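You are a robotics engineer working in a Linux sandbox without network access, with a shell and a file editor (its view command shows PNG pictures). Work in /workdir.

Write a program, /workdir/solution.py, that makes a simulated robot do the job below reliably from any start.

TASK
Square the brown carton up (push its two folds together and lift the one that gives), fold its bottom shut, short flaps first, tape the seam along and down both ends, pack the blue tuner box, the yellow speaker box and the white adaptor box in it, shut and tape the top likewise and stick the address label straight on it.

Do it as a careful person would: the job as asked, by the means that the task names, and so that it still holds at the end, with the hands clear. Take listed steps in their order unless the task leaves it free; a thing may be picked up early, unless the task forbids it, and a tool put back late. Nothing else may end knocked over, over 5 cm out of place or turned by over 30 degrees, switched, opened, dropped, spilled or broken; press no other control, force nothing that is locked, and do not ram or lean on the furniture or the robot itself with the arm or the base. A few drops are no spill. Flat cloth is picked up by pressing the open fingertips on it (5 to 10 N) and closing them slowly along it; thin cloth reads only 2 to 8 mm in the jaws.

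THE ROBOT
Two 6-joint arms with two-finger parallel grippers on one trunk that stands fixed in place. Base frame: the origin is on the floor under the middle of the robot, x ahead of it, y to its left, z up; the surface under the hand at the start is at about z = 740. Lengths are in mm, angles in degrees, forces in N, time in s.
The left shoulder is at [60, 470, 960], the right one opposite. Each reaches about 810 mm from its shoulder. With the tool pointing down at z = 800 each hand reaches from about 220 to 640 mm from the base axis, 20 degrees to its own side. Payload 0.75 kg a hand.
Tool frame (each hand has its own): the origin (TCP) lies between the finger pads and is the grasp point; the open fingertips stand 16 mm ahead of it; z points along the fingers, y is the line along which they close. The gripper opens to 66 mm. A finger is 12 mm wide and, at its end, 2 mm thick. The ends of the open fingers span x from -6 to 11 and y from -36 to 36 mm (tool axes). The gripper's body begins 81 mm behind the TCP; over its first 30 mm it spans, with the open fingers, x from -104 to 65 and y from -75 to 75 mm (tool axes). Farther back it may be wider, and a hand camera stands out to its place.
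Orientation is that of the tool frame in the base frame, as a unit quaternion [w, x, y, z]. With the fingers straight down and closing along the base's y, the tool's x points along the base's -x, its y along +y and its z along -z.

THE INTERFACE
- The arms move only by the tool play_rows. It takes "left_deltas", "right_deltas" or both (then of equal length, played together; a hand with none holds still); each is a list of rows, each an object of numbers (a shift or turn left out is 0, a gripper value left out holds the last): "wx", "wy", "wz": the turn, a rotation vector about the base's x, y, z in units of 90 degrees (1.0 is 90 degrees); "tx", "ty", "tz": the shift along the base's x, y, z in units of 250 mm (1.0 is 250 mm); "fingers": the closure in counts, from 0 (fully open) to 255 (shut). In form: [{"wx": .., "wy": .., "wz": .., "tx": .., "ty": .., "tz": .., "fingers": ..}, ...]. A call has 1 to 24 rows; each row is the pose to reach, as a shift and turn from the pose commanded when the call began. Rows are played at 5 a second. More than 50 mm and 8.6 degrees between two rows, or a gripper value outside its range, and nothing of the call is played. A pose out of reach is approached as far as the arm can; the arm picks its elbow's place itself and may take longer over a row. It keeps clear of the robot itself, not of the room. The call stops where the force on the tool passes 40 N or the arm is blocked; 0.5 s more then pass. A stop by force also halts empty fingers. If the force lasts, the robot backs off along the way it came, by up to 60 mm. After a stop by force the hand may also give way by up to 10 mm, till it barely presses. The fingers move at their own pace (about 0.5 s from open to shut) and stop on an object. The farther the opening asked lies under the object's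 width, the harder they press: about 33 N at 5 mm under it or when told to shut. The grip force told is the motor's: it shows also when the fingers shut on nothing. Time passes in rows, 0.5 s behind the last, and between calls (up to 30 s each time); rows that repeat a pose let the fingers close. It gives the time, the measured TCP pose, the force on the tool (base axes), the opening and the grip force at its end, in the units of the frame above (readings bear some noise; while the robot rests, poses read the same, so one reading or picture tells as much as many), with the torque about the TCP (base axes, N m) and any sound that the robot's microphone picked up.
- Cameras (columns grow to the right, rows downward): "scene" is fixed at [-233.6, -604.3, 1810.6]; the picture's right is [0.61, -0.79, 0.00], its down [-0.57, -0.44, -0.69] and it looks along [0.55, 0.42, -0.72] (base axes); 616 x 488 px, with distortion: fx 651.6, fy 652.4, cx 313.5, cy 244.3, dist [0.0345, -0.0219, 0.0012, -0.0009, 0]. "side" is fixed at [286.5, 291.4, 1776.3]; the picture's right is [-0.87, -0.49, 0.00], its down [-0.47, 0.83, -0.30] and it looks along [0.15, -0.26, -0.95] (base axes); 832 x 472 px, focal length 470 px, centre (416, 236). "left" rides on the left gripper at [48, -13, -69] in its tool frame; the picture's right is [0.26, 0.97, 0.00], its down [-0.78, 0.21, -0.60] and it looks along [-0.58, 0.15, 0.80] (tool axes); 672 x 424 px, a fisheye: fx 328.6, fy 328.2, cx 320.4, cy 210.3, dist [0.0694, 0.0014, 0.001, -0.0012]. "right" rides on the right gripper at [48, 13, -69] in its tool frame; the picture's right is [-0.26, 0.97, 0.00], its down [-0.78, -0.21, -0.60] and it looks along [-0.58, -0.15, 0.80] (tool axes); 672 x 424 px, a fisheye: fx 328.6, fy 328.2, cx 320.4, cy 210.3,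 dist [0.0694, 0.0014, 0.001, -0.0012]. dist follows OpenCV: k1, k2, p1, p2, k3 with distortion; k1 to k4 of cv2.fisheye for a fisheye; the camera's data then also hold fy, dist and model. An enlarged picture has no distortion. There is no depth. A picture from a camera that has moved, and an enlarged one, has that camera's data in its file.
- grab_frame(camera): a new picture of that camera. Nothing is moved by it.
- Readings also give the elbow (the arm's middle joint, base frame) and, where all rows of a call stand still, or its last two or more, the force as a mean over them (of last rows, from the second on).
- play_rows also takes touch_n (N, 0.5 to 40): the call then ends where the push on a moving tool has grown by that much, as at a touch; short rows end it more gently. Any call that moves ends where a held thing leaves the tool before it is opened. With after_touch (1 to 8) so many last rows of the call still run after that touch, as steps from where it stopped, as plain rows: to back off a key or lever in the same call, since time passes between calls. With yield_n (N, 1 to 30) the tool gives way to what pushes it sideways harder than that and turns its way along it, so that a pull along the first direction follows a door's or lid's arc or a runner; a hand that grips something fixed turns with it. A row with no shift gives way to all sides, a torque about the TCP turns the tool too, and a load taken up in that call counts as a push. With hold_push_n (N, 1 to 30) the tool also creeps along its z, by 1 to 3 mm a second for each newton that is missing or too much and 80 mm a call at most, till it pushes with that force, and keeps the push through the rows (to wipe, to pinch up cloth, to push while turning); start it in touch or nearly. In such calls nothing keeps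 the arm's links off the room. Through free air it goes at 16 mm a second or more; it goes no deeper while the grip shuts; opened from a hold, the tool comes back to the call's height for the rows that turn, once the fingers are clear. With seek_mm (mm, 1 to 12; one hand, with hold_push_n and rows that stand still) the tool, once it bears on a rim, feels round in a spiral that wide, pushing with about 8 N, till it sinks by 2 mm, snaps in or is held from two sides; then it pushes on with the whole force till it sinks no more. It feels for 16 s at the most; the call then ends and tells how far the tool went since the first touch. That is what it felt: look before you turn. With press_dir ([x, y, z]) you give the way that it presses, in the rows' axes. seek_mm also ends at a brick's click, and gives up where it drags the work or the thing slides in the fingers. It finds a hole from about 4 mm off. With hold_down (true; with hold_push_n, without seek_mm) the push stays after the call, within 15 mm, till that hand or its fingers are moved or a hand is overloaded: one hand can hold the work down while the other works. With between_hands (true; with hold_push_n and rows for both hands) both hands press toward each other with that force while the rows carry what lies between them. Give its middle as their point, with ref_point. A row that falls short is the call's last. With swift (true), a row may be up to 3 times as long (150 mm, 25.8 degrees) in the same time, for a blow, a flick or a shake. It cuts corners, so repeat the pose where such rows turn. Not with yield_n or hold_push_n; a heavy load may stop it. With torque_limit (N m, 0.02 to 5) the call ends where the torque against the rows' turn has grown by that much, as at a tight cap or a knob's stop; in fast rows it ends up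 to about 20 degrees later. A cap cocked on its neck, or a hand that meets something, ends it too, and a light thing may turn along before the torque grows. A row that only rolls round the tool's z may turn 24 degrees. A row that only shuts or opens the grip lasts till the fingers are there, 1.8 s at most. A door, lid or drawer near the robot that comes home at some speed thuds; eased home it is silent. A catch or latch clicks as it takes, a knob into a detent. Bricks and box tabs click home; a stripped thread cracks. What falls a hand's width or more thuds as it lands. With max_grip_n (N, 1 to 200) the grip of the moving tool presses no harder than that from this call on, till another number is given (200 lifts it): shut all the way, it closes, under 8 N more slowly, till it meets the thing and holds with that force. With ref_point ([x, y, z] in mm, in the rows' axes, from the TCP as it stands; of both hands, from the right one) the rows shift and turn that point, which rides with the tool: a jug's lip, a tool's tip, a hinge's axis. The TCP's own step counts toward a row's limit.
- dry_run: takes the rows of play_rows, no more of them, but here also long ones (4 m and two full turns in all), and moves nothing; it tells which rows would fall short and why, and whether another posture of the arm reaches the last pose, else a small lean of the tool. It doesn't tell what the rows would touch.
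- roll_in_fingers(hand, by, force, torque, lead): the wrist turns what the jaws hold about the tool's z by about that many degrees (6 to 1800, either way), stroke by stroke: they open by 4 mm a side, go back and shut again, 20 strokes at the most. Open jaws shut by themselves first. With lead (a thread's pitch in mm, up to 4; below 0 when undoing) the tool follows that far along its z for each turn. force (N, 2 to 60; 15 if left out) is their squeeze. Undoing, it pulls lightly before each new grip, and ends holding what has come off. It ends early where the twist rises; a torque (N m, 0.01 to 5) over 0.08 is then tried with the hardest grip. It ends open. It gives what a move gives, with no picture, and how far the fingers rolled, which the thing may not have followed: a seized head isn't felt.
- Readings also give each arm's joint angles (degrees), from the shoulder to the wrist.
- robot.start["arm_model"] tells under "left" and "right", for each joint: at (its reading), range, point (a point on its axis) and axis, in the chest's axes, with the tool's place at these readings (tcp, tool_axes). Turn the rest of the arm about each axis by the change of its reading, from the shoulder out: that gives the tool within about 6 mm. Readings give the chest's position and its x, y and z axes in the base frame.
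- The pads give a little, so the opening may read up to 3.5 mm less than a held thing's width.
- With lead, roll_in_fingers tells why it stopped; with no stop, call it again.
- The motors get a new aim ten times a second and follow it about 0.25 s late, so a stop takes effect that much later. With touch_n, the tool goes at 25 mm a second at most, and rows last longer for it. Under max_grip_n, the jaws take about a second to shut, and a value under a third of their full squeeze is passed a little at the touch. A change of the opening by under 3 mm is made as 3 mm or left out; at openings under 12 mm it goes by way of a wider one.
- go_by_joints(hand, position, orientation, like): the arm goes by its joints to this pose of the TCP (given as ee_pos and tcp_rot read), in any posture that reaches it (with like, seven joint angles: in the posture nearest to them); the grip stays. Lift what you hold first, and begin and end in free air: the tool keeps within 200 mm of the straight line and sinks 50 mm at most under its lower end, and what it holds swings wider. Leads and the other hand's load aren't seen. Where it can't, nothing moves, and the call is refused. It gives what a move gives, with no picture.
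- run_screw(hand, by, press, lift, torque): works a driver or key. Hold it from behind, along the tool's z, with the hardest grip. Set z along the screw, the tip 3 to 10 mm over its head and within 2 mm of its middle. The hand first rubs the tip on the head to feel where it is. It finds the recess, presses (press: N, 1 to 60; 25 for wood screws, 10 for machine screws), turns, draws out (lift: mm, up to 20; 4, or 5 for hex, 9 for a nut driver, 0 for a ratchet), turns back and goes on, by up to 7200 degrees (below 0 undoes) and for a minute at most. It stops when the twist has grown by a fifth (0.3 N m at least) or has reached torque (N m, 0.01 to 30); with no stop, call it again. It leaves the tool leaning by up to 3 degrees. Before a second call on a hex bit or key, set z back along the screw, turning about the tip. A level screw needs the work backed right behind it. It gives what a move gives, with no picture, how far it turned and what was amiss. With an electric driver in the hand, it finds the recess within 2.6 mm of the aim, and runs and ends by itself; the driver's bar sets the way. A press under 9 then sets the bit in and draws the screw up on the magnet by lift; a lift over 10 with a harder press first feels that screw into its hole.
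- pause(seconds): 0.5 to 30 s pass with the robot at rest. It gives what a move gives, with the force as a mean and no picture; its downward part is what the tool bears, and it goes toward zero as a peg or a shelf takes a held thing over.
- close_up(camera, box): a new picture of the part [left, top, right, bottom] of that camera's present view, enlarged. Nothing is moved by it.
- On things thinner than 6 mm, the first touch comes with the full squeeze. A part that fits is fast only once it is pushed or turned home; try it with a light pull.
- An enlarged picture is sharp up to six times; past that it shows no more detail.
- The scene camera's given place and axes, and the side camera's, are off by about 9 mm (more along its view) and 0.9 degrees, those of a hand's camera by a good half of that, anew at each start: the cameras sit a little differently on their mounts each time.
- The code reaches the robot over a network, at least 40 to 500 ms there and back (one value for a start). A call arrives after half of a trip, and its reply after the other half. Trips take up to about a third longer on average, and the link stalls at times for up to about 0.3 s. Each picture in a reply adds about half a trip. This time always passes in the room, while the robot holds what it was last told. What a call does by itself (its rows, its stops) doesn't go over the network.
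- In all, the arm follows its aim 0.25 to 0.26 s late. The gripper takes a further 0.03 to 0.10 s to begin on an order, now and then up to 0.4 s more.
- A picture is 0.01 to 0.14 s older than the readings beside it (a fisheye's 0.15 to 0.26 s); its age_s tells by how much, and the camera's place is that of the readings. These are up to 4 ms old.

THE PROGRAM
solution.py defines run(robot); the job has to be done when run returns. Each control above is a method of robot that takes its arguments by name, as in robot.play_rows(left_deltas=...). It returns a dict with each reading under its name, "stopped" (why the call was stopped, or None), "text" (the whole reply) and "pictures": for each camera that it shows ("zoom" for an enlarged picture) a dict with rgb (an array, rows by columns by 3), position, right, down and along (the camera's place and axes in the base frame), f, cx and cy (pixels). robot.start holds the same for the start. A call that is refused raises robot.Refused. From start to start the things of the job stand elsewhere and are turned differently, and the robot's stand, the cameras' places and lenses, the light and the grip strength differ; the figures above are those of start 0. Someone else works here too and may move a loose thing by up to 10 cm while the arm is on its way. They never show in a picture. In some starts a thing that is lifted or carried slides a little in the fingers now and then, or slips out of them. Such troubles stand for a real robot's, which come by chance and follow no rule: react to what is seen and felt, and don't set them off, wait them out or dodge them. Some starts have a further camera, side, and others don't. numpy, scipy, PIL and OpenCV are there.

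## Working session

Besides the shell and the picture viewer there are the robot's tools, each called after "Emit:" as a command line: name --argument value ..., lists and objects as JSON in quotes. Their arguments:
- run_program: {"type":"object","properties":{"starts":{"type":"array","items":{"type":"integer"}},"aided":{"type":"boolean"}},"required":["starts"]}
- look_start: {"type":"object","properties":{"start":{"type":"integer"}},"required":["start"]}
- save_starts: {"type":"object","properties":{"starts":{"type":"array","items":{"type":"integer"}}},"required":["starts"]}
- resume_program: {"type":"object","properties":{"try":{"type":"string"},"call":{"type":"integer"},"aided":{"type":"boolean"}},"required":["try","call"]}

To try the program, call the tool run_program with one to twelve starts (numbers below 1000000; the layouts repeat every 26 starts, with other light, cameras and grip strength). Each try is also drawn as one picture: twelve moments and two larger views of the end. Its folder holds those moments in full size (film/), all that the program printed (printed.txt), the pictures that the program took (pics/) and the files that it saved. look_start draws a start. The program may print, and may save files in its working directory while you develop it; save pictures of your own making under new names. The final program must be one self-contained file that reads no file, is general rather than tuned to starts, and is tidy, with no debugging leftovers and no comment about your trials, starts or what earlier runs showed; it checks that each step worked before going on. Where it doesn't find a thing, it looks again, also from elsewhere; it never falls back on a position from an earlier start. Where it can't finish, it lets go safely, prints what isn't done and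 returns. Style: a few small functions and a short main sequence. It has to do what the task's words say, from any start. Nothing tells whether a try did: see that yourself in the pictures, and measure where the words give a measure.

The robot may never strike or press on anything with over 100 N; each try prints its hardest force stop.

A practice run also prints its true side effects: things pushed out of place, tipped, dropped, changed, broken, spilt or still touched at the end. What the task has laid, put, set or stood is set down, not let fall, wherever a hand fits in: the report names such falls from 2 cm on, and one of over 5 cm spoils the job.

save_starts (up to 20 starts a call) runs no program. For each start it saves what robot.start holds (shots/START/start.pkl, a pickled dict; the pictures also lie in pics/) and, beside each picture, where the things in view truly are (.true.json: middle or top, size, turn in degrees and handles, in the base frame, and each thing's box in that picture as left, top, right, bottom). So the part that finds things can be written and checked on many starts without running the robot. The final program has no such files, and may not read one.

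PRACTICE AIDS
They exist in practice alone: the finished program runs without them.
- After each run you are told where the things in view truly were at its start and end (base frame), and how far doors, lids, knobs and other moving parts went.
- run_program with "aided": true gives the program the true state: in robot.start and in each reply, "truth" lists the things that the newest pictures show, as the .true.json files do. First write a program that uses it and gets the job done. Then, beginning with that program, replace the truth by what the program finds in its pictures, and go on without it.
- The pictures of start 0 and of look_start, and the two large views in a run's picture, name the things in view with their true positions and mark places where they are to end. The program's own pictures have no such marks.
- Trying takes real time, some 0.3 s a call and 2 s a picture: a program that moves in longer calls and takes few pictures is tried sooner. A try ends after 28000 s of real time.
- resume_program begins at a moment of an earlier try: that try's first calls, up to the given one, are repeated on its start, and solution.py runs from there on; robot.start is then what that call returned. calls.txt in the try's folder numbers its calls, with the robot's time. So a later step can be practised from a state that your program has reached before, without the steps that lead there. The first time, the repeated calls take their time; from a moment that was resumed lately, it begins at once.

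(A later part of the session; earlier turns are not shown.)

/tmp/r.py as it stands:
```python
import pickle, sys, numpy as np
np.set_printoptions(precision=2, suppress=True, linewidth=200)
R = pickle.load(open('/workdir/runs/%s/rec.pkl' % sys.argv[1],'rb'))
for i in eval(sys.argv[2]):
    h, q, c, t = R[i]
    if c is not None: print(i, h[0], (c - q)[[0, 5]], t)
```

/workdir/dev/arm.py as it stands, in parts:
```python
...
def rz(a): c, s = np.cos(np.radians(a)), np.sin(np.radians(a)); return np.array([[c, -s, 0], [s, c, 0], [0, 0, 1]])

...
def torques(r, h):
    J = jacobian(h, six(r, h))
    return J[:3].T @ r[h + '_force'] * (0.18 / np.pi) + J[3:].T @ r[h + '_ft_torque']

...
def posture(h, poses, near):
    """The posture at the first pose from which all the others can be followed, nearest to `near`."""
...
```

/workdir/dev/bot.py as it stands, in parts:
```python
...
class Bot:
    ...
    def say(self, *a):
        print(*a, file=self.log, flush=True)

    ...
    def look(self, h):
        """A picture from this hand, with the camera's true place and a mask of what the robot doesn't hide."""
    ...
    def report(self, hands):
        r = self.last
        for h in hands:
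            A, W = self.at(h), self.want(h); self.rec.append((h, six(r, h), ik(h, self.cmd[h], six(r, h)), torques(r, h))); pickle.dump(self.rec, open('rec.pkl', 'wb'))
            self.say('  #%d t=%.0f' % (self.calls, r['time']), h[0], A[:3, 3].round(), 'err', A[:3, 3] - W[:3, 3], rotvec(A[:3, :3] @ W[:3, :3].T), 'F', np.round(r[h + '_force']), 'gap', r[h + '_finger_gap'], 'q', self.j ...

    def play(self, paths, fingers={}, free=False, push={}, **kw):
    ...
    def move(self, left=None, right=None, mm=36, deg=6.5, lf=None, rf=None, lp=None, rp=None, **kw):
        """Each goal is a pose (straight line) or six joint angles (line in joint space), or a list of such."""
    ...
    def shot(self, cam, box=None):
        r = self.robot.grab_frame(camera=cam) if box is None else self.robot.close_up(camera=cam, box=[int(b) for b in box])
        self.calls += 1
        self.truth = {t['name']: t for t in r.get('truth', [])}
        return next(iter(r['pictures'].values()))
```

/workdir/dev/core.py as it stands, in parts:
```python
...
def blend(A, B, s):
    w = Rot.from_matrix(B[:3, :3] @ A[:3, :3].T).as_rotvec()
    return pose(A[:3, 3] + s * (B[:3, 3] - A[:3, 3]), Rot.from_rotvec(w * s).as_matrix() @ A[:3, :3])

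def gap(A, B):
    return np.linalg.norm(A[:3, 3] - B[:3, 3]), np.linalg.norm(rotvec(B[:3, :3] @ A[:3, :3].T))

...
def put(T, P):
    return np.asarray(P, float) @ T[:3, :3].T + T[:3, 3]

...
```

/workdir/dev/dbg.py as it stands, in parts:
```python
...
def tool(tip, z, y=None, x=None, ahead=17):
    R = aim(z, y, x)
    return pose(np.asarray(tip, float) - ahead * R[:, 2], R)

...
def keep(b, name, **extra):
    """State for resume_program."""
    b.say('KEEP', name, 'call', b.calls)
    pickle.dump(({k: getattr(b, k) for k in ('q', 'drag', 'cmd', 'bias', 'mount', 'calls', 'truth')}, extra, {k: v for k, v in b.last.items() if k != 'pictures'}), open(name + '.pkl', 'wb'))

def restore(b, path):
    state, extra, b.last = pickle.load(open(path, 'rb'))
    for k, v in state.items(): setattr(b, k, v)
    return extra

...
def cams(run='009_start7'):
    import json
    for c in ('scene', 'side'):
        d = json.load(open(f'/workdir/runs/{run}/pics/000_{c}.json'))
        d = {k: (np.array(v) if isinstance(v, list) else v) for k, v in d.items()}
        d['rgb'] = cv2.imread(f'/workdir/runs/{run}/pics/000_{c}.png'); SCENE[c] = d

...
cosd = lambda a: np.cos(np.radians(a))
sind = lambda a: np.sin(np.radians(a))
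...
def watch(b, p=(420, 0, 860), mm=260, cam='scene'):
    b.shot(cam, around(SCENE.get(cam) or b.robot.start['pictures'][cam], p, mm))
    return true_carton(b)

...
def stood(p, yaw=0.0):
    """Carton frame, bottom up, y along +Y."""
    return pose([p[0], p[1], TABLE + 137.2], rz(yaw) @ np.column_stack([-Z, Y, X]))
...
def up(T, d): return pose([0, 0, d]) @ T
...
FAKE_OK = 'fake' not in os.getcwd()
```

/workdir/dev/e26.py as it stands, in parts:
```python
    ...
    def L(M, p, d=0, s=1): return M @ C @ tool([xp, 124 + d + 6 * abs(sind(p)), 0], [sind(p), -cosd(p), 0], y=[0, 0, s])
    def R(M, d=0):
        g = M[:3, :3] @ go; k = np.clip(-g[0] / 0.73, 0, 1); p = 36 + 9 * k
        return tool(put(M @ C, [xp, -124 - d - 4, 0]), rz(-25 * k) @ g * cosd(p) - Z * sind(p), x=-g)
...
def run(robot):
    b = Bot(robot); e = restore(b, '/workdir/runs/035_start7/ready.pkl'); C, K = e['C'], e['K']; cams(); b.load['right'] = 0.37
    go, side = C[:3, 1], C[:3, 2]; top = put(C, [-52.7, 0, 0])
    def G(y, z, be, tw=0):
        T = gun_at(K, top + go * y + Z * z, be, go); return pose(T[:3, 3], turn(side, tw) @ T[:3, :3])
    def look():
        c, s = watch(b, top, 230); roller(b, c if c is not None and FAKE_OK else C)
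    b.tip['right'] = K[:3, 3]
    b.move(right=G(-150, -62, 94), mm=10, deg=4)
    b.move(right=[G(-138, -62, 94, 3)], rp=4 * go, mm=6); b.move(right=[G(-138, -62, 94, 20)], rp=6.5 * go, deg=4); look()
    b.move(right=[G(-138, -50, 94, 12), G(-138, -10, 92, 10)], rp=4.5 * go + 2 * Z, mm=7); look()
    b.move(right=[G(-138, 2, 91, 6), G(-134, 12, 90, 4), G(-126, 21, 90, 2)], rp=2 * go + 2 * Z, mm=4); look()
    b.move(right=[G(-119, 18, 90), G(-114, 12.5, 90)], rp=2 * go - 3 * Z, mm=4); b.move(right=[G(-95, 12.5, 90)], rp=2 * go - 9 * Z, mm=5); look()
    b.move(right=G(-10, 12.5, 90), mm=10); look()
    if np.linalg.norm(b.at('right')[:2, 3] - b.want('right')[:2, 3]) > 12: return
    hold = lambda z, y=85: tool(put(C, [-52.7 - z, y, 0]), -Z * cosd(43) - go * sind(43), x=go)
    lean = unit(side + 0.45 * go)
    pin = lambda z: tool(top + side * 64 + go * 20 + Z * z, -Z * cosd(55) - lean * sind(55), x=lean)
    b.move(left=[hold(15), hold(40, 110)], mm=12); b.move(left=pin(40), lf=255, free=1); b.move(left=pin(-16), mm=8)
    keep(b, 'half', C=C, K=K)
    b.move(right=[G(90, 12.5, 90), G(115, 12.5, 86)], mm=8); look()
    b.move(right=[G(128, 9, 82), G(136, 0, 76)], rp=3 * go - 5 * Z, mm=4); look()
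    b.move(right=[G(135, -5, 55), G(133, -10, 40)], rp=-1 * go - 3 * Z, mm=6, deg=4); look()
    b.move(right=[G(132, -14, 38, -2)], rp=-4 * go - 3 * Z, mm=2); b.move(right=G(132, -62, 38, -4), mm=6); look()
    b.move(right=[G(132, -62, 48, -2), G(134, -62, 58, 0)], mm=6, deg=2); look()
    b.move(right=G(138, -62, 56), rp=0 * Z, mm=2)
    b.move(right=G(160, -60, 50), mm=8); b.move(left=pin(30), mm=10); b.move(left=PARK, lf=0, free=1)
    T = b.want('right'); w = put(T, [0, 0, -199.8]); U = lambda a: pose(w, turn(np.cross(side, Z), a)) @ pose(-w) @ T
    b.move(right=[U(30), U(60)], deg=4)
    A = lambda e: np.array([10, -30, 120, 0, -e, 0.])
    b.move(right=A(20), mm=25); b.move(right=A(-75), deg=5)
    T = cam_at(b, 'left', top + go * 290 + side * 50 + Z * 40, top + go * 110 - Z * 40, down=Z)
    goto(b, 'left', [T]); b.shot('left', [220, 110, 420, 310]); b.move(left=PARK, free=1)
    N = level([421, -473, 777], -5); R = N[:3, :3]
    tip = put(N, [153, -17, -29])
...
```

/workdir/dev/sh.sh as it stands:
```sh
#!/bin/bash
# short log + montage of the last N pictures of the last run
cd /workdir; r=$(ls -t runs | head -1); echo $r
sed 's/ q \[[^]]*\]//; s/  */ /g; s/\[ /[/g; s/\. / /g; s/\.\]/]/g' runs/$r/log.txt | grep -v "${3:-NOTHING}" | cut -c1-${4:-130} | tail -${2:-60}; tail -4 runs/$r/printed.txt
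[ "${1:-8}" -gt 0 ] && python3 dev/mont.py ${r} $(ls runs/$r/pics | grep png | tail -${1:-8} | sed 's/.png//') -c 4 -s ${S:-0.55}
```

```bash
cd /workdir/dev; ./sh.sh 0 100 XXX 140 | sed 's/ r \[[^]]*\]//; s/ F \[[^]]*\]//; s/\] \[[^]]*\] gap/] gap/' | tr -d '\n' | sed 's/ #/\n#/g'
```

```text
041_start7
#199 t=388 l [341 58 945] err [2 -7.5 33 ] gap 65.7 
#199 t=388 err [-0.1 0.8 1.8] gap 21.7 
#200 t=391 err [1.7 1.5 2.1] gap 21.8  ROLLER y -139 up -71 side 2 beta 100 droop -7.2 twist -1.5  waist -3.6 q6 -0.67
#202 t=393 err [0.5 1.9 -1 ] gap 23.1  ROLLER y -138 up -69 side 4 beta 100 droop -6.8 twist -7.0  waist -3.5 q6 -0.84
#204 t=396 err [0.4 2.5 -1.6] gap 25.0  ROLLER y -138 up -65 side 7 beta 99 droop -6.0 twist -13.0  waist -3.9 q6 -0.97
#206 t=398 err [-0.3 2.9 -2.5] gap 26.7  ROLLER y -138 up -61 side 6 beta 99 droop -5.8 twist -18.1  waist -3.7 q6 -1.18
#208 t=400 err [-0.6 2.9 -3 ] gap 27.9  ROLLER y -135 up -55 side 7 beta 100 droop -5.3 twist -20.8  waist -4.4 q6 -1.33
#210 t=402 err [0.3 2.5 -2.5] gap 28.9  ROLLER y -135 up -48 side 6 beta 100 droop -5.5 twist -23.4  waist -5.6 q6 -1.62
#212 t=405 err [0.1 2.8 -3 ] gap 30.3 ['heard: rip'] ROLLER y -132 up -44 side 4 beta 102 droop -5.6 twist -23.8  waist -5.8 q6 -2.00
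#214 t=408 err [0.4 2.7 -15.1] gap 27.2  ROLLER y -114 up -43 side 3 beta 107 droop -5.1 twist -19.1  waist -1.9 q6 -0.60
#216 t=410 err [5 -4.4 -21.1] gap 25.5  ROLLER y -116 up -41 side 2 beta 108 droop -5.1 twist -14.7  waist -0.7 q6 -0.28
#218 t=412 err [9.3 -8.5 -26.6] gap 24.1  ROLLER y -116 up -37 side 2 beta 111 droop -5.2 twist -10.5  waist -0.2 q6 -0.22
#220 t=415 err [12.2 -10.8 -27.1] gap 22.8  ROLLER y -115 up -31 side 6 beta 112 droop -4.6 twist -5.3  waist 0.4 q6 -0.06 TRUE mid [396 15 876] x [-0 -0 -100] y [-74 68 0] wall 87.7 b:84 95 86 99 t:1 -1 - - res 0.6
```

```bash
cd /workdir; grep '#21' runs/041_start7/log.txt | sed 's/  */ /g; s/\[ /[/g; s/\. / /g; s/\.\]/]/g' | cut -c1-170; python3 /tmp/r.py 041_start7 '[7,8,9,10,11,12]'; python3 dev/mont.py 041_start7 $(ls runs/041_start7/pics | grep png | tail -7 | head -6 | sed 's/.png//') -c 3 -s 0.7; tail -12 runs/041_start7/calls.txt | cut -c1-200
```

```text
 #210 t=402 r [560 -133 1068] err [0.3 2.5 -2.5] [-2.9 -2.1 -0.9] F [9 -5 -12] gap 28.9 q [30 21 104 -19 -42 49] 
 #212 t=405 r [560 -133 1073] err [0.1 2.8 -3 ] [-4.1 -2.8 -1.1] F [7 -7 -12] gap 30.3 q [30 20 104 -18 -40 51] ['heard: rip']
 #214 t=408 r [561 -133 1067] err [0.4 2.7 -15.1] [-6.3 -2.9 -1 ] F [1 -3 -5] gap 27.2 q [30 20 104 -19 -39 51] 
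 #216 t=410 r [565 -140 1067] err [5 -4.4 -21.1] [-7 -2.9 -2.1] F [-2 -3 -8] gap 25.5 q [29 20 104 -19 -39 49] 
 #218 t=412 r [570 -144 1067] err [9.3 -8.5 -26.6] [-7.5 -2.5 -2.7] F [-3 -2 -9] gap 24.1 q [29 20 104 -20 -38 47] 
7 r [1.54 7.97] [-5.65  6.98  3.88 -0.39  2.6  -1.62]
8 r [1.85 9.76] [-5.81  6.89  4.32 -0.89  2.56 -2.  ]
9 r [ 2.31 11.71] [-1.86  2.74  2.02 -0.3   0.86 -0.6 ]
10 r [ 1.71 11.11] [-0.73  3.94  3.51 -0.44  1.19 -0.28]
11 r [ 1.65 10.69] [-0.18  4.8   4.32 -0.58  1.42 -0.22]
12 r [ 1.62 10.57] [ 0.44  4.97  4.38 -0.55  1.63 -0.06]
/workdir/runs/041_start7 6 (1293, 682)
211 402.8 s close_up
212 404.8 s play_rows
213 405.7 s close_up
214 407.6 s play_rows
215 408.0 s close_up
216 410.0 s play_rows
217 410.4 s close_up
218 412.3 s play_rows
219 412.8 s close_up
220 414.7 s play_rows
221 415.1 s close_up
222 415.7 s close_up
```

View /tmp/m.png

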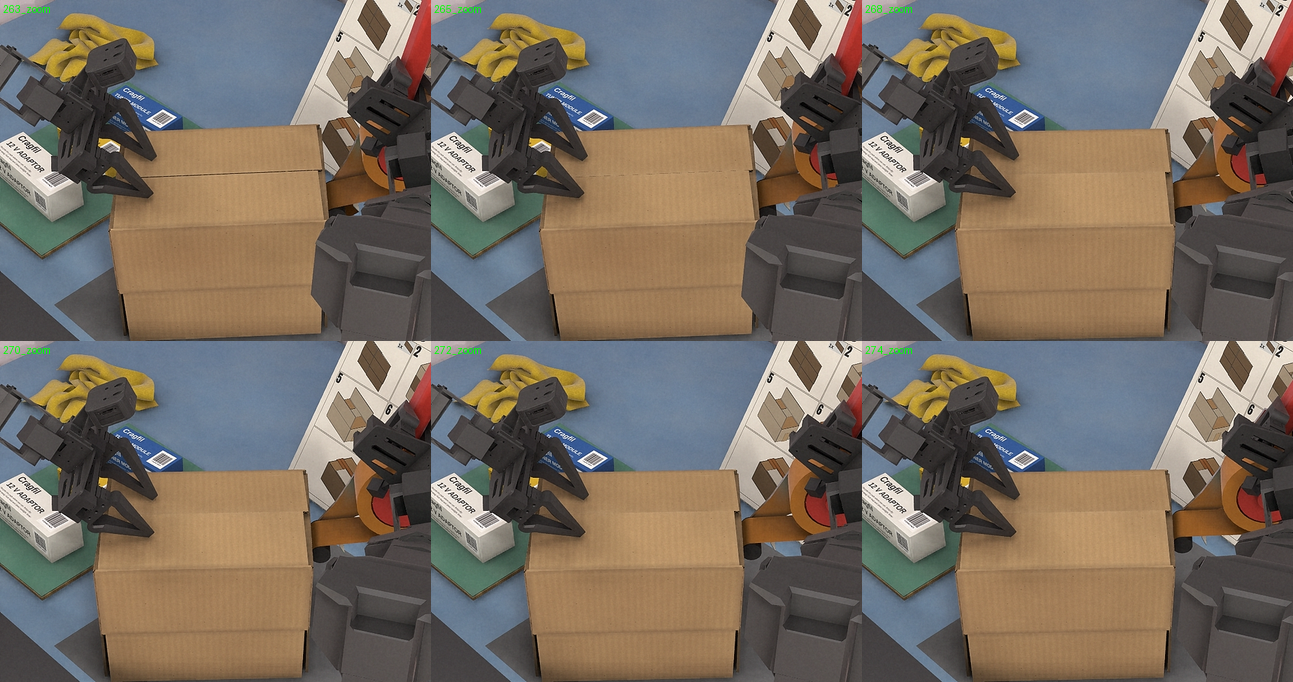

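```bash
cd /workdir; ls runs/031_start7/pics | grep png | tr '\n' ' '; ls runs/031_start7/film runs/039_start7/film runs/041_start7/film | tr '\n' ' '; python3 dev/mont.py 031_start7 $(ls runs/031_start7/pics | grep png | tail -4 | sed 's/.png//') -c 4 -s 0.6
```

```text
281_left.png 284_zoom.png 286_zoom.png 288_zoom.png 290_zoom.png 291_left.png 293_zoom.png 296_zoom.png 297_left.png 299_zoom.png 301_zoom.png 303_zoom.png 304_left.png 306_zoom.png 308_zoom.png 311_left.png 312_zoom.png runs/031_start7/film: 00_421s.png 01_421s.png 02_421s.png 03_444s.png 04_444s.png 05_444s.png 06_444s.png 07_444s.png 08_444s.png 09_462s.png 10_462s.png 11_462s.png  runs/039_start7/film: 00_386s.png 01_386s.png 02_407s.png 03_407s.png 04_407s.png 05_430s.png 06_430s.png 07_454s.png 08_454s.png 09_454s.png 10_472s.png 11_472s.png  runs/041_start7/film: 00_386s.png 01_386s.png 02_386s.png 03_408s.png 04_408s.png 05_408s.png 06_408s.png 07_408s.png 08_408s.png 09_416s.png 10_416s.png 11_416s.png /workdir/runs/031_start7 4 (1996, 292)
```

View /tmp/m.png

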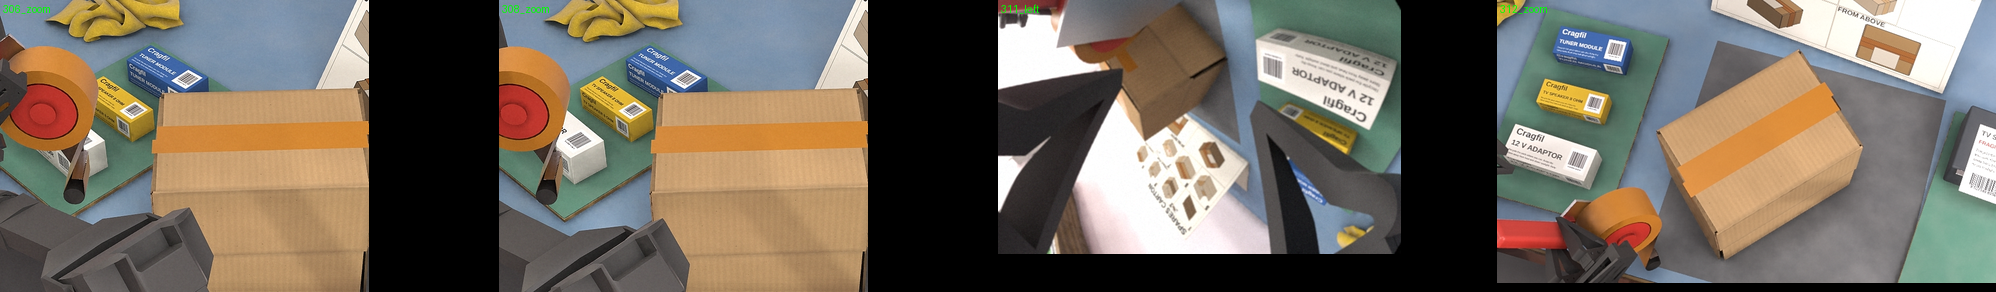

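```bash
cd /workdir; python3 - <<'E'
import cv2, numpy as np
a = cv2.imread('runs/031_start7/pics/311_left.png')[30:200, 150:400]
b = cv2.imread('runs/031_start7/pics/312_zoom.png'); print(b.shape)
b1 = b[250:390, 250:400]; b2 = b[100:240, 480:630]
out = np.hstack([cv2.resize(a, None, fx=3, fy=3, interpolation=cv2.INTER_CUBIC), cv2.resize(b1, (546, 510), interpolation=cv2.INTER_CUBIC), cv2.resize(b2, (546, 510), interpolation=cv2.INTER_CUBIC)])
cv2.imwrite('/tmp/m.png', out)
E
sed 's/ q \[[^]]*\]//; s/  */ /g; s/\[ /[/g; s/\. / /g; s/\.\]/]/g' runs/028_start7/log.txt | grep -v 'TRUE\|GUN\| l \[' | cut -c1-125 | tail -14
```

```text
(472, 832, 3)
KEEP gun call 193
 #194 t=381 r [523 -105 1202] err [-0.6 0.8 -4.9] [0.3 0.7 0.1] F [-10 -7 -6] gap 21.7 
 #196 t=384 r [514 -93 1072] err [-0.4 0.7 4.2] [0.1 -0.4 0.2] F [2 1 1] gap 21.7 
 #197 t=386 r [514 -93 1068] err [-0.8 0.7 -0.5] [0.1 -0.1 0.2] F [1 2 1] gap 21.7 
KEEP ready call 198
 #199 t=388 r [498 -76 1059] err [7.9 -5.3 -8.8] [-1.4 -0.1 -1.4] F [12 4 -9] gap 21.7 
 ROLLER [63.2 -141.6 -3 ]
 #201 t=391 r [497 -74 1094] err [6 -2.7 -13.9] [-1.5 0.2 -0.6] F [3 -2 -12] gap 21.7 
 ROLLER [29.2 -137.7 -3.3]
 #203 t=395 r [479 -58 1114] err [11 -7.4 -8.7] [-2.6 -1.3 -1.7] F [14 5 -7] gap 22.4 ['heard: rip']
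 ROLLER [5.6 -126.1 -1.2]
 #205 t=398 r [421 -4 1119] err [2 0.8 -2.9] [-1.5 -1.4 -0.5] F [-2 -5 -0] gap 25.5 ['heard: rip']
 ROLLER [-4.4 -60.2 -0.1]
KEEP mid call 209
```

View /tmp/m.png

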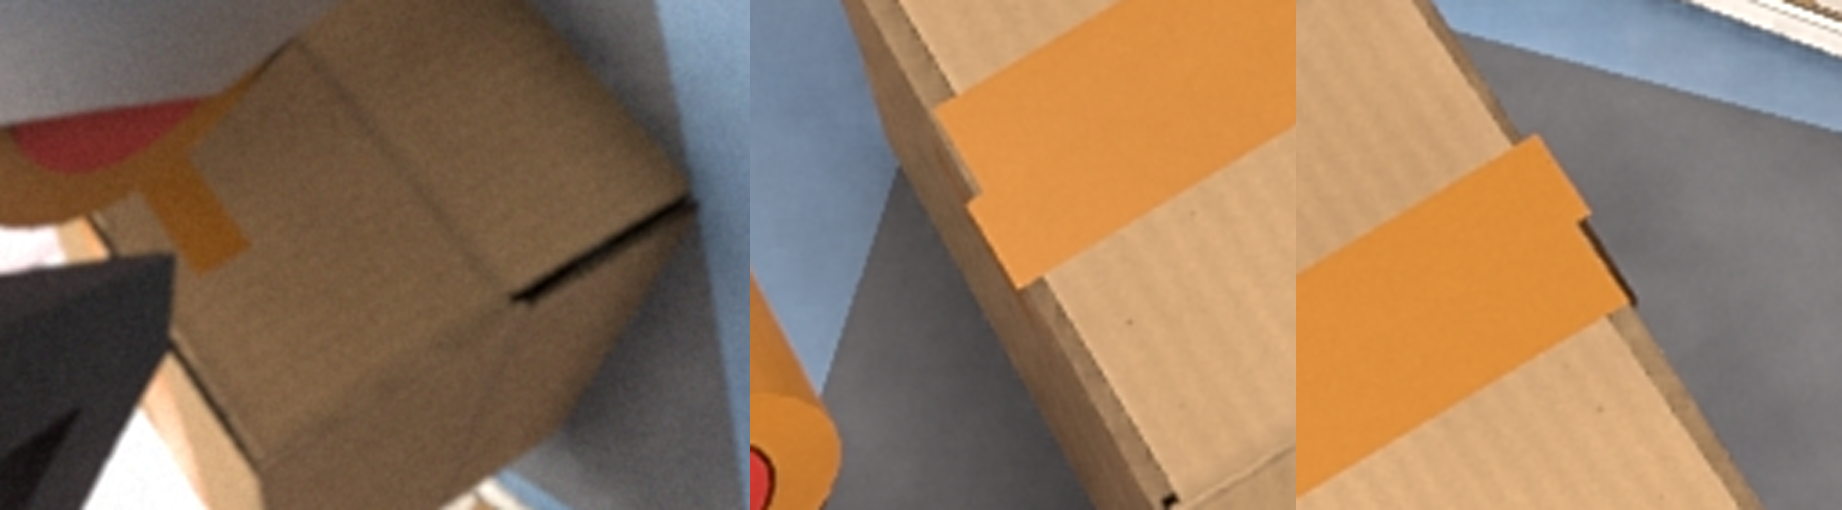

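```bash
cd /workdir/dev
python3 - <<'E'
s = open('bot.py').read()
s = s.replace("[l for l in r['text'].split('\\n') if 'sound' in l or 'hear' in l or 'short' in l] or '')", "'t6 %.2f' % torques(r, h)[5], [l[:200] for l in r['text'].split('\\n') if l and not l.startswith(('left_', 'right_', 'time', 'chest', 'played'))] or '')")
open('bot.py', 'w').write(s)
s = open('e26.py').read()
i, j = s.index("    b.move(right=G(-150, -62, 94)"), s.index("    b.move(right=[G(-119, 18, 90)")
s = s[:i] + '''    hold = lambda z, y=70: tool(put(C, [-52.7 - z, y, 0]), -Z * cosd(43) - go * sind(43), x=go)
    b.move(right=G(-150, -55, 94), mm=10, deg=4)
    b.move(right=[G(-138, -55, 94, 3)], rp=4 * go, mm=6); b.move(right=[G(-138, -55, 94, 15)], rp=5.5 * go, deg=4); look()
    b.move(right=G(-138, -2, 94, 20), rp=6 * go + 2 * Z, mm=6); look()
    b.move(right=G(-138, -2, 92, 2), rp=1.5 * go + 2 * Z, deg=4)
    b.move(right=[G(-135, 12, 90), G(-126, 22, 90)], rp=2 * go + 2 * Z, mm=4); look()
''' + s[j:]
i, j = s.index("    b.move(right=[G(128, 9, 82)"), s.index("    b.move(right=G(160, -60, 50)")
s = s[:i] + '''    b.move(right=[G(126, 14, 82), G(138, 10, 76)], rp=2 * go, mm=4); look()
    b.move(right=[G(138, 6, 55), G(134, 2, 40)], rp=0 * Z, mm=6, deg=4); look()
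    b.move(right=[G(132, 2, 40, -9)], rp=-5.5 * go, deg=2); look(); b.move(right=G(132, -46, 40, -14), rp=-6.5 * go, mm=6); look()
    b.move(right=[G(132, -46, 48, -12), G(134, -46, 58, -10)], mm=6, deg=2); look()
    b.move(right=G(138, -46, 52), rp=0 * Z, deg=3)
''' + s[j:]
s = s.replace("G(160, -60, 50)", "G(160, -46, 50)").replace("7 * go", "14 * go").replace("7 * g,", "14 * g,")
s = s.replace("b.move(left=L(M, p, 0, s), right=R(M), lp=-14 * g, rp=14 * g, mm=12, deg=5); watch(b)", "b.move(left=L(M, p, 0, s), right=R(M), lp=-14 * g, rp=14 * g, mm=12, deg=5); c, _ = watch(b)\n        if FAKE_OK and c is not None and gap(c, M @ C)[0] > 25: b.say('LOST'); return C")
open('e26.py', 'w').write(s)
E
grep -n '14 \*' e26.py | cut -c1-150; ./mk.sh core.py arm.py see.py bot.py steps.py dbg.py e26.py; python3 fake.py 2>&1 | grep '#\|Err\|ik\|flip' | sed 's/\. / /g; s/  */ /g' | tail -1 | cut -c1-160
```

```text
18:    b.move(left=[L(I, 62, 0, s)] * 6, right=[R(I)] * 6, lp=-14 * go, rp=14 * go); watch(b)
21:        b.move(left=L(M, p, 0, s), right=R(M), lp=-14 * g, rp=14 * g, mm=12, deg=5); c, _ = watch(b)
 #270 n=7 l q [ 19 8 108 51 59 84.] low 97 tip 94 white 42 r q [ 22 11 108 64 56 -105.] low 94 tip 92 feeder 66 | 337
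```

Emit:
resume_program --try "035_start7" --call 198 --aided true

```text
start 7: the program ran to its end; ended at 517 s after 58 calls; force stops 0; side effects: spares carton right is still touched; spares carton left is still touched; picture: runs/042_start7/film.png
truly, at the start (base frame, mm): brown carton middle [391.0, 70.0, 742.0], turned -90.0 degrees; blue tuner box middle [547.0, 318.0, 768.0], turned -86.0 degrees; brown carton inside top [346.0, 70.0, 829.0], turned -90.0 degrees; yellow speaker box middle [452.0, 317.0, 766.0], turned -89.0 degrees; white adaptor box middle [352.0, 316.0, 772.0], turned -92.0 degrees; address label middle [513.0, -354.0, 823.0], turned -95.0 degrees; brown carton back wall middle [391.0, -100.0, 752.0], turned to 178.0 degrees (shut 90.0, open 0.0); brown carton back bottom flap middle [298.0, -100.0, 752.0], turned to 0.1 degrees (shut 90.0, open 0.0); brown carton right wall middle [392.0, -135.0, 745.0], turned to 2.0 degrees (shut 90.0, open 0.0); brown carton right bottom flap middle [302.0, -136.0, 745.0], turned to -0.1 degrees (shut 90.0, open 0.0); brown carton back top flap middle [485.0, -99.0, 752.0], turned to 0.1 degrees (shut 90.0, open 0.0); order board middle [442.0, 317.0, 744.0], turned -89.0 degrees; brown carton right top flap middle [482.0, -135.0, 745.0], turned to -0.1 degrees (shut 90.0, open 0.0); brown carton front bottom flap middle [297.0, 69.0, 742.0], turned to -0.0 degrees (shut 90.0, open 0.0); brown carton left wall middle [390.0, 105.0, 749.0], turned to 2.0 degrees (shut 90.0, open 0.0); brown carton left bottom flap middle [300.0, 105.0, 749.0], turned to 0.1 degrees (shut 90.0, open 0.0)
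truly, at the end (base frame, mm): brown carton middle [342.0, -58.0, 876.0], turned -44.0 degrees; blue tuner box middle [547.0, 318.0, 768.0], turned -86.0 degrees; brown carton inside top [402.0, 5.0, 921.0], turned -44.0 degrees; yellow speaker box middle [452.0, 317.0, 766.0], turned -89.0 degrees; white adaptor box middle [352.0, 316.0, 772.0], turned -92.0 degrees; address label middle [513.0, -354.0, 823.0], turned -95.0 degrees; brown carton right wall middle [492.0, -82.0, 876.0], turned to 88.1 degrees (shut 90.0, open 0.0); brown carton left wall middle [317.0, 88.0, 876.0], turned to 88.1 degrees (shut 90.0, open 0.0); brown carton left bottom flap middle [347.0, 57.0, 919.0], turned to 95.3 degrees (shut 90.0, open 0.0); brown carton right bottom flap middle [462.0, -52.0, 916.0], turned to 99.5 degrees (shut 90.0, open 0.0); brown carton right top flap middle [492.0, -83.0, 787.0], turned to -1.3 degrees (shut 90.0, open 0.0); brown carton left top flap middle [317.0, 88.0, 787.0], turned to -0.9 degrees (shut 90.0, open 0.0); brown carton back bottom flap middle [437.0, 32.0, 927.0], turned to 90.5 degrees (shut 90.0, open 0.0); brown carton front bottom flap middle [372.0, -27.0, 927.0], turned to 90.4 degrees (shut 90.0, open 0.0); brown carton back wall middle [467.0, 63.0, 876.0], turned to 91.9 degrees (shut 90.0, open 0.0); brown carton front top flap middle [342.0, -57.0, 783.0], turned to 0.9 degrees (shut 90.0, open 0.0)
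truly, parts that move: brown carton back wall turns from 90 (shut) to 0 (open) degrees: 178 at the start, 91.9 to 178 on the way, 91.9 at the end; brown carton back bottom flap turns from 90 (shut) to 0 (open) degrees: 0.1 at the start, 0.1 to 90.5 on the way, 90.5 at the end; brown carton right wall turns from 90 (shut) to 0 (open) degrees: 2 at the start, 2 to 88.1 on the way, 88.1 at the end; brown carton right bottom flap turns from 90 (shut) to 0 (open) degrees: -0.1 at the start, -0.1 to 99.6 on the way, 99.5 at the end; brown carton back top flap turns from 90 (shut) to 0 (open) degrees: 0.1 at the start, 0.1 to 0.1 on the way, 0.1 at the end; brown carton right top flap turns from 90 (shut) to 0 (open) degrees: -0.1 at the start, -1.3 to -0.1 on the way, -1.3 at the end; brown carton front bottom flap turns from 90 (shut) to 0 (open) degrees: -0 at the start, -0 to 90.4 on the way, 90.4 at the end; brown carton left wall turns from 90 (shut) to 0 (open) degrees: 2 at the start, 2 to 88.1 on the way, 88.1 at the end
```

```bash
cd /workdir/dev; ./sh.sh 0 200 XXX 220 > /tmp/l; awk '/KEEP laid/{f=1} f||!/TRUE/' /tmp/l | sed 's/ F \[[^]]*\]//; s/\] \[[^]]*\] gap/] gap/' | sed -n '1,8p;11,12p;19,38p' | cut -c1-150; awk '/KEEP laid/{f=1} f' /tmp/l | sed 's/\] \[[^]]*\] F/] F/; s/ gap.*//' | tail -n +8 | cut -c1-110; cd ..; python3 dev/mont.py last $(ls runs/$(ls -t runs | head -1)/pics | grep png | tail -n +11 | sed 's/.png//') -c 5 -s 0.5
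```

```text
042_start7
 #199 t=388 r [554 -129 1063] err [-0.9 2 0.1] gap 21.7 t6 0.02 ["right joints allow a turn about the tool's z of: [150.0, -200.0]", 'stops so far: 1,
 #200 t=390 r [547 -121 1065] err [1.2 1.6 1.7] gap 22.0 t6 -0.75 ["right joints allow a turn about the tool's z of: [140.0, -200.0]", 'stops so far: 
 #201 t=391 r [546 -120 1065] err [0.3 3.1 2.6] gap 25.4 t6 -1.02 ["right joints allow a turn about the tool's z of: [130.0, -210.0]", 'heard: rip', '
 ROLLER y -139 up -56 side 6 beta 93 droop -6.4 twist -14.3 
 #203 t=395 r [547 -118 1116] err [1.3 5.1 0.2] gap 26.8 t6 -1.21 ["right joints allow a turn about the tool's z of: [130.0, -220.0]", 'heard: rip', '
 ROLLER y -138 up -10 side 9 beta 95 droop -5.9 twist -18.2 
 #205 t=397 r [541 -115 1121] err [0.4 3.3 3.8] gap 22.2 t6 -0.07 ["right joints allow a turn about the tool's z of: [140.0, -200.0]", 'stops so far: 
 #208 t=403 r [517 -93 1139] err [-1.8 4.3 6.2] gap 21.7 t6 0.22 ["right joints allow a turn about the tool's z of: [150.0, -190.0]", 'heard: rip', 's
 #209 t=405 r [504 -83 1140] err [-0.7 1.7 6.5] gap 21.7 t6 0.11 ["right joints allow a turn about the tool's z of: [160.0, -190.0]", 'heard: rip', 's
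KEEP half call 215
 #216 t=421 r [336 70 1138] err [-4.2 3.1 3 ] gap 21.7 t6 0.51 ["right joints allow a turn about the tool's z of: [210.0, -140.0]", 'heard: rip, rip, 
 ROLLER y 130 up 2 side -9 beta 88 droop -9.4 twist 1.6 
 #218 t=426 r [295 110 1133] err [-3.8 4.5 0.8] gap 21.8 t6 0.11 ["right joints allow a turn about the tool's z of: [230.0, -120.0]", 'stops so far: 1
 ROLLER y 147 up 4 side -6 beta 78 droop -8.4 twist 1.2 
 #220 t=432 r [217 180 1078] err [-3.3 1.3 -0.5] gap 21.8 t6 0.39 ["right joints allow a turn about the tool's z of: [270.0, -70.0]", 'stops so far: 1
 ROLLER y 132 up -7 side -6 beta 41 droop -8.3 twist 0.4 
 #222 t=434 r [227 178 1081] err [5.3 0.6 1.8] gap 25.2 t6 0.90 ["right joints allow a turn about the tool's z of: [280.0, -60.0]", 'stops so far: 1, 
 ROLLER y 133 up -16 side -3 beta 46 droop -7.9 twist 13.5 
 #224 t=437 r [226 176 1033] err [4.3 -1.2 2.3] gap 26.9 t6 1.16 ["right joints allow a turn about the tool's z of: [280.0, -70.0]", 'heard: rip, rip'
 ROLLER y 132 up -62 side -1 beta 45 droop -6.5 twist 17.7 
 #226 t=441 r [264 143 1071] err [5.9 -0.8 8.3] gap 26.9 t6 0.70 ["right joints allow a turn about the tool's z of: [250.0, -90.0]", 'heard: snap', 's
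 ROLLER y 143 up -55 side 3 beta 64 droop -7.1 twist 18.1 
 #228 t=443 r [241 159 1055] err [-1 0.5 1.3] gap 24.8 t6 0.17 ["right joints allow a turn about the tool's z of: [250.0, -100.0]", 'stops so far: 1, 
 #229 t=445 r [222 178 1050] err [0.4 0.4 -0.8] gap 24.8 t6 0.30 ["right joints allow a turn about the tool's z of: [250.0, -90.0]", 'stops so far: 1,
 #230 t=447 l [444 75 965] err [1.4 1.1 -3.6] gap 0.0 t6 -0.00 ["left joints allow a turn about the tool's z of: [80.0, -270.0]", 'stops so far: 1, th
 #231 t=452 l [366 472 1093] err [1.9 1.7 -2.7] gap 65.7 t6 -0.01 ["left joints allow a turn about the tool's z of: [170.0, -170.0]", 'stops so far: 1
 #232 t=456 r [144 96 1215] err [1.4 3.5 2.9] gap 22.4 t6 0.12 ["right joints allow a turn about the tool's z of: [240.0, -100.0]", 'stops so far: 1, 
 #233 t=462 r [468 -265 1339] err [4.9 5.2 3.3] gap 22.2 t6 0.14 ["right joints allow a turn about the tool's z of: [190.0, -160.0]", 'stops so far: 1
 #234 t=464 r [451 -401 1321] err [7.2 1.7 3.1] gap 22.0 t6 0.07 ["right joints allow a turn about the tool's z of: [170.0, -170.0]", 'stops so far: 1
 #252 t=511 l [309 90 868] err [-0.6 -0.9 0.2] F [-6 9 0]
 #252 t=511 r [512 -100 865] err [1.3 -0.9 0.3] F [18 8 -3]
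 #253 t=513 l [311 90 868] err [1.4 -0.9 0.7] F [-14 16 1]
 #253 t=513 r [505 -92 865] err [-6.2 6.7 0.4] F [25 0 -3]
 TRUE mid [410 2 876] x [-0 -0 -100] y [-77 64 -0] wall 88.1 b:90 95 90 100 t:1 -1 - -1 res 0.7
 #255 t=516 l [317 102 899] err [-0.6 0.5 -5.7] F [-8 8 -7]
 #255 t=516 r [495 -96 901] err [-7.7 8.4 -1.1] F [24 -0 -3]
 TRUE mid [404 3 876] x [-0 -0 -100] y [-72 70 0] wall 88.1 b:90 95 90 100 t:1 -1 - -1 res 0.5
LOST
KEEP upright call 256
/workdir/runs/042_start7 7 (1680, 672)
```

View /tmp/m.png

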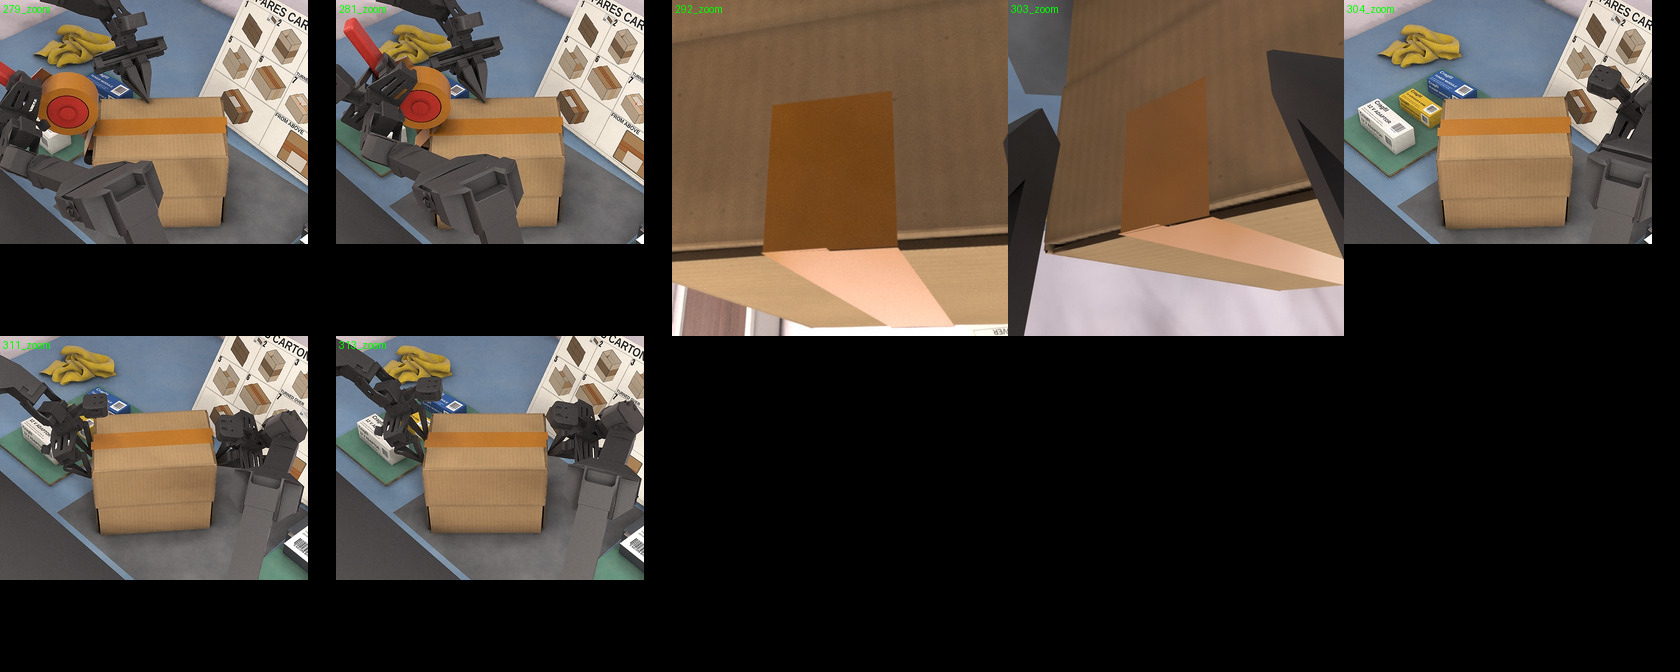

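```bash
cd /workdir; python3 - <<'E'
import pickle, numpy as np
np.set_printoptions(precision=2, suppress=True, linewidth=200)
R = pickle.load(open('runs/042_start7/rec.pkl','rb'))
for h, q, c, t in R[-8:]: print(h[0], c - q, t)
E
grep '#253' runs/042_start7/log.txt | cut -c1-600 | head -1
```

```text
l [ 0.12 -0.11 -0.84 -0.91 -0.2   0.76] [ 0.2   1.02  3.78  0.27  1.53 -0.03]
r [ 0.01 -3.37 -0.06  0.37 -0.27 -0.31] [-2.95 -0.4  -3.87  0.31 -3.96 -0.01]
l [-0.24 -0.31 -0.74  0.03 -0.   -0.27] [ 0.01  0.79  3.79  0.27  1.61 -0.01]
r [ 0.22 -3.19  0.48  0.71 -0.57 -0.27] [-2.96 -0.01 -3.63  0.15 -3.77 -0.05]
l [-0.71 -0.67 -1.32 -0.33 -0.63 -0.17] [ 1.64  1.43  7.27  0.64  3.05 -0.18]
r [ 2.71 -2.4  -0.41  1.54  0.66  0.11] [-9.42 -0.56 -4.46 -0.93 -4.85  0.02]
l [-0.63 -2.64 -1.88  0.49 -0.24 -0.93] [ 1.11  3.78  6.26  0.5   2.41 -0.06]
r [ 2.19 -2.69 -0.06  1.82  0.32  0.48] [-8.77  0.29 -3.93 -1.21 -4.39 -0.04]
  #253 t=513 l [311.  90. 868.] err [ 1.4 -0.9  0.7] [-0.1  0.   0.3] F [-14.  16.   1.] gap 65.7 q [ 60.  15. 115. -20.  25.  34.]  t6 -0.18 ["left joints allow a turn about the tool's z of: [210.0, -130.0]", "right joints allow a turn about the tool's z of: [300.0, -40.0]", 'stops so far: 1, the hardest at 40 N']
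```

```bash
cd /workdir/dev
python3 - <<'E'
s = open('bot.py').read()
s = s.replace("not l.startswith(('left_', 'right_', 'time', 'chest', 'played'))", "not l.startswith(('left_', 'right_', 'time', 'chest', 'played', 'stops so', 'left joints', 'right joints'))")
open('bot.py', 'w').write(s)
E
grep KEEP ../runs/042_start7/log.txt
cat > e28.py <<'E'
def run(robot):
    b = Bot(robot); C = restore(b, '/workdir/runs/042_start7/laid.pkl')['C']; cams(); G = stood([410, 20])
    def L(C, p, d=0, xp=0): return C @ tool([xp, 124 + d + 6 * abs(sind(p)), 0], [sind(p), -cosd(p), 0], y=[0, 0, 1])
    def R(C, d=0):
        g = C[:3, 1]; k = np.clip(-g[0] / 0.73, 0, 1); p = 36 + 9 * k
        return tool(put(C, [0, -124 - d - 4, 0]), rz(-25 * k) @ g * cosd(p) - Z * sind(p), x=-g)
    def R2(C, p, d=0, xp=0): return C @ tool([xp, -124 - d - 6 * abs(sind(p)), 0], [sind(p), cosd(p), 0], y=[0, 0, -1])
    go = C[:3, 1]; Cs = [blend(C, G, t) for t in (.25, .5, .75, 1)]
    b.move(left=posture('left', [up(L(C, 62, 40), 90), L(C, 62, 30), L(G, 50)], b.q['left']), right=posture('right', [up(R(C, 40), 90), R(C, 30), R(G)], b.q['right']), lf=0, rf=255, free=1)
    b.move(left=L(C, 62, 20), right=R(C, 20), mm=20, free=1); b.move(left=L(C, 62), right=R(C), mm=6, lp=-6 * go, rp=6 * go)
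    b.move(left=[L(c, 62) for c in Cs], right=[R(c) for c in Cs], mm=12, deg=4, lp=-6 * Y, rp=6 * Y)
    b.move(left=L(G, 50, 25), right=R(G, 25), mm=8, lp=0 * Y, rp=0 * Y); c, _ = watch(b); C = c if FAKE_OK else G
    keep(b, 'round', C=C); go = C[:3, 1]
    for p in (30, 15, 0):
        b.move(left=L(C, p, 20), right=R2(C, p, 20), rf=0, mm=12, free=1)
        b.move(left=L(C, p), right=R2(C, p), mm=4, lp=-14 * go, rp=14 * go)
        b.move(left=up(L(C, p), 25), right=up(R2(C, p), 25), mm=5); watch(b)
        b.move(left=L(C, p), right=R2(C, p), mm=5)
        b.move(left=L(C, p, 20), right=R2(C, p, 20), mm=5, lp=0 * Y, rp=0 * Y)
    b.shot('left'); b.shot('right')
E
./mk.sh core.py arm.py see.py bot.py steps.py dbg.py e28.py; python3 fake.py 2>&1 | grep '#\|Err\|ik\|flip' | sed 's/\. / /g; s/  */ /g' | awk 'NR%3==1' | cut -c1-160
```

```text
KEEP half call 215
KEEP laid call 248
KEEP upright call 256
 #249 n=13 l q [ 62 -3 113 -14 44 28.] low 269 tip 223 white 191 r q [ 22 54 30 45 95 -120.] low 219 tip 182 feeder 138 | 276
 #252 n=15 l q [ 32 19 102 32 48 -78.] low 179 tip 133 white 118 r q [ 28 24 109 77 47 -118.] low 133 tip 130 feeder 92 | 234
 #256 n=6 l q [ 21 24 115 83 54 -130.] low 122 tip 122 white 67 r q [ 27 26 111 85 51 -128.] low 122 tip 122 feeder 85 | 248
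 #260 n=5 l q [ 18 23 116 82 56 -132.] low 122 tip 122 white 67 r q [ 24 25 113 84 53 -129.] low 122 tip 122 feeder 83 | 288
 #263 n=6 l q [ 18 27 116 96 67 -142.] low 100 tip 100 white 45 r q [ 24 29 113 99 64 -141.] low 100 tip 100 feeder 82 | 248
 #267 n=3 l q [ 14 40 116 103 84 -157.] low 72 tip 72 white 19 r q [ 20 41 113 108 81 -156.] low 72 tip 72 feeder 37 | 288
 #271 n=6 l q [ 17 41 115 106 83 -156.] low 72 tip 72 white 19 r q [ 23 42 111 111 80 -155.] low 72 tip 72 feeder 38 | 248
```

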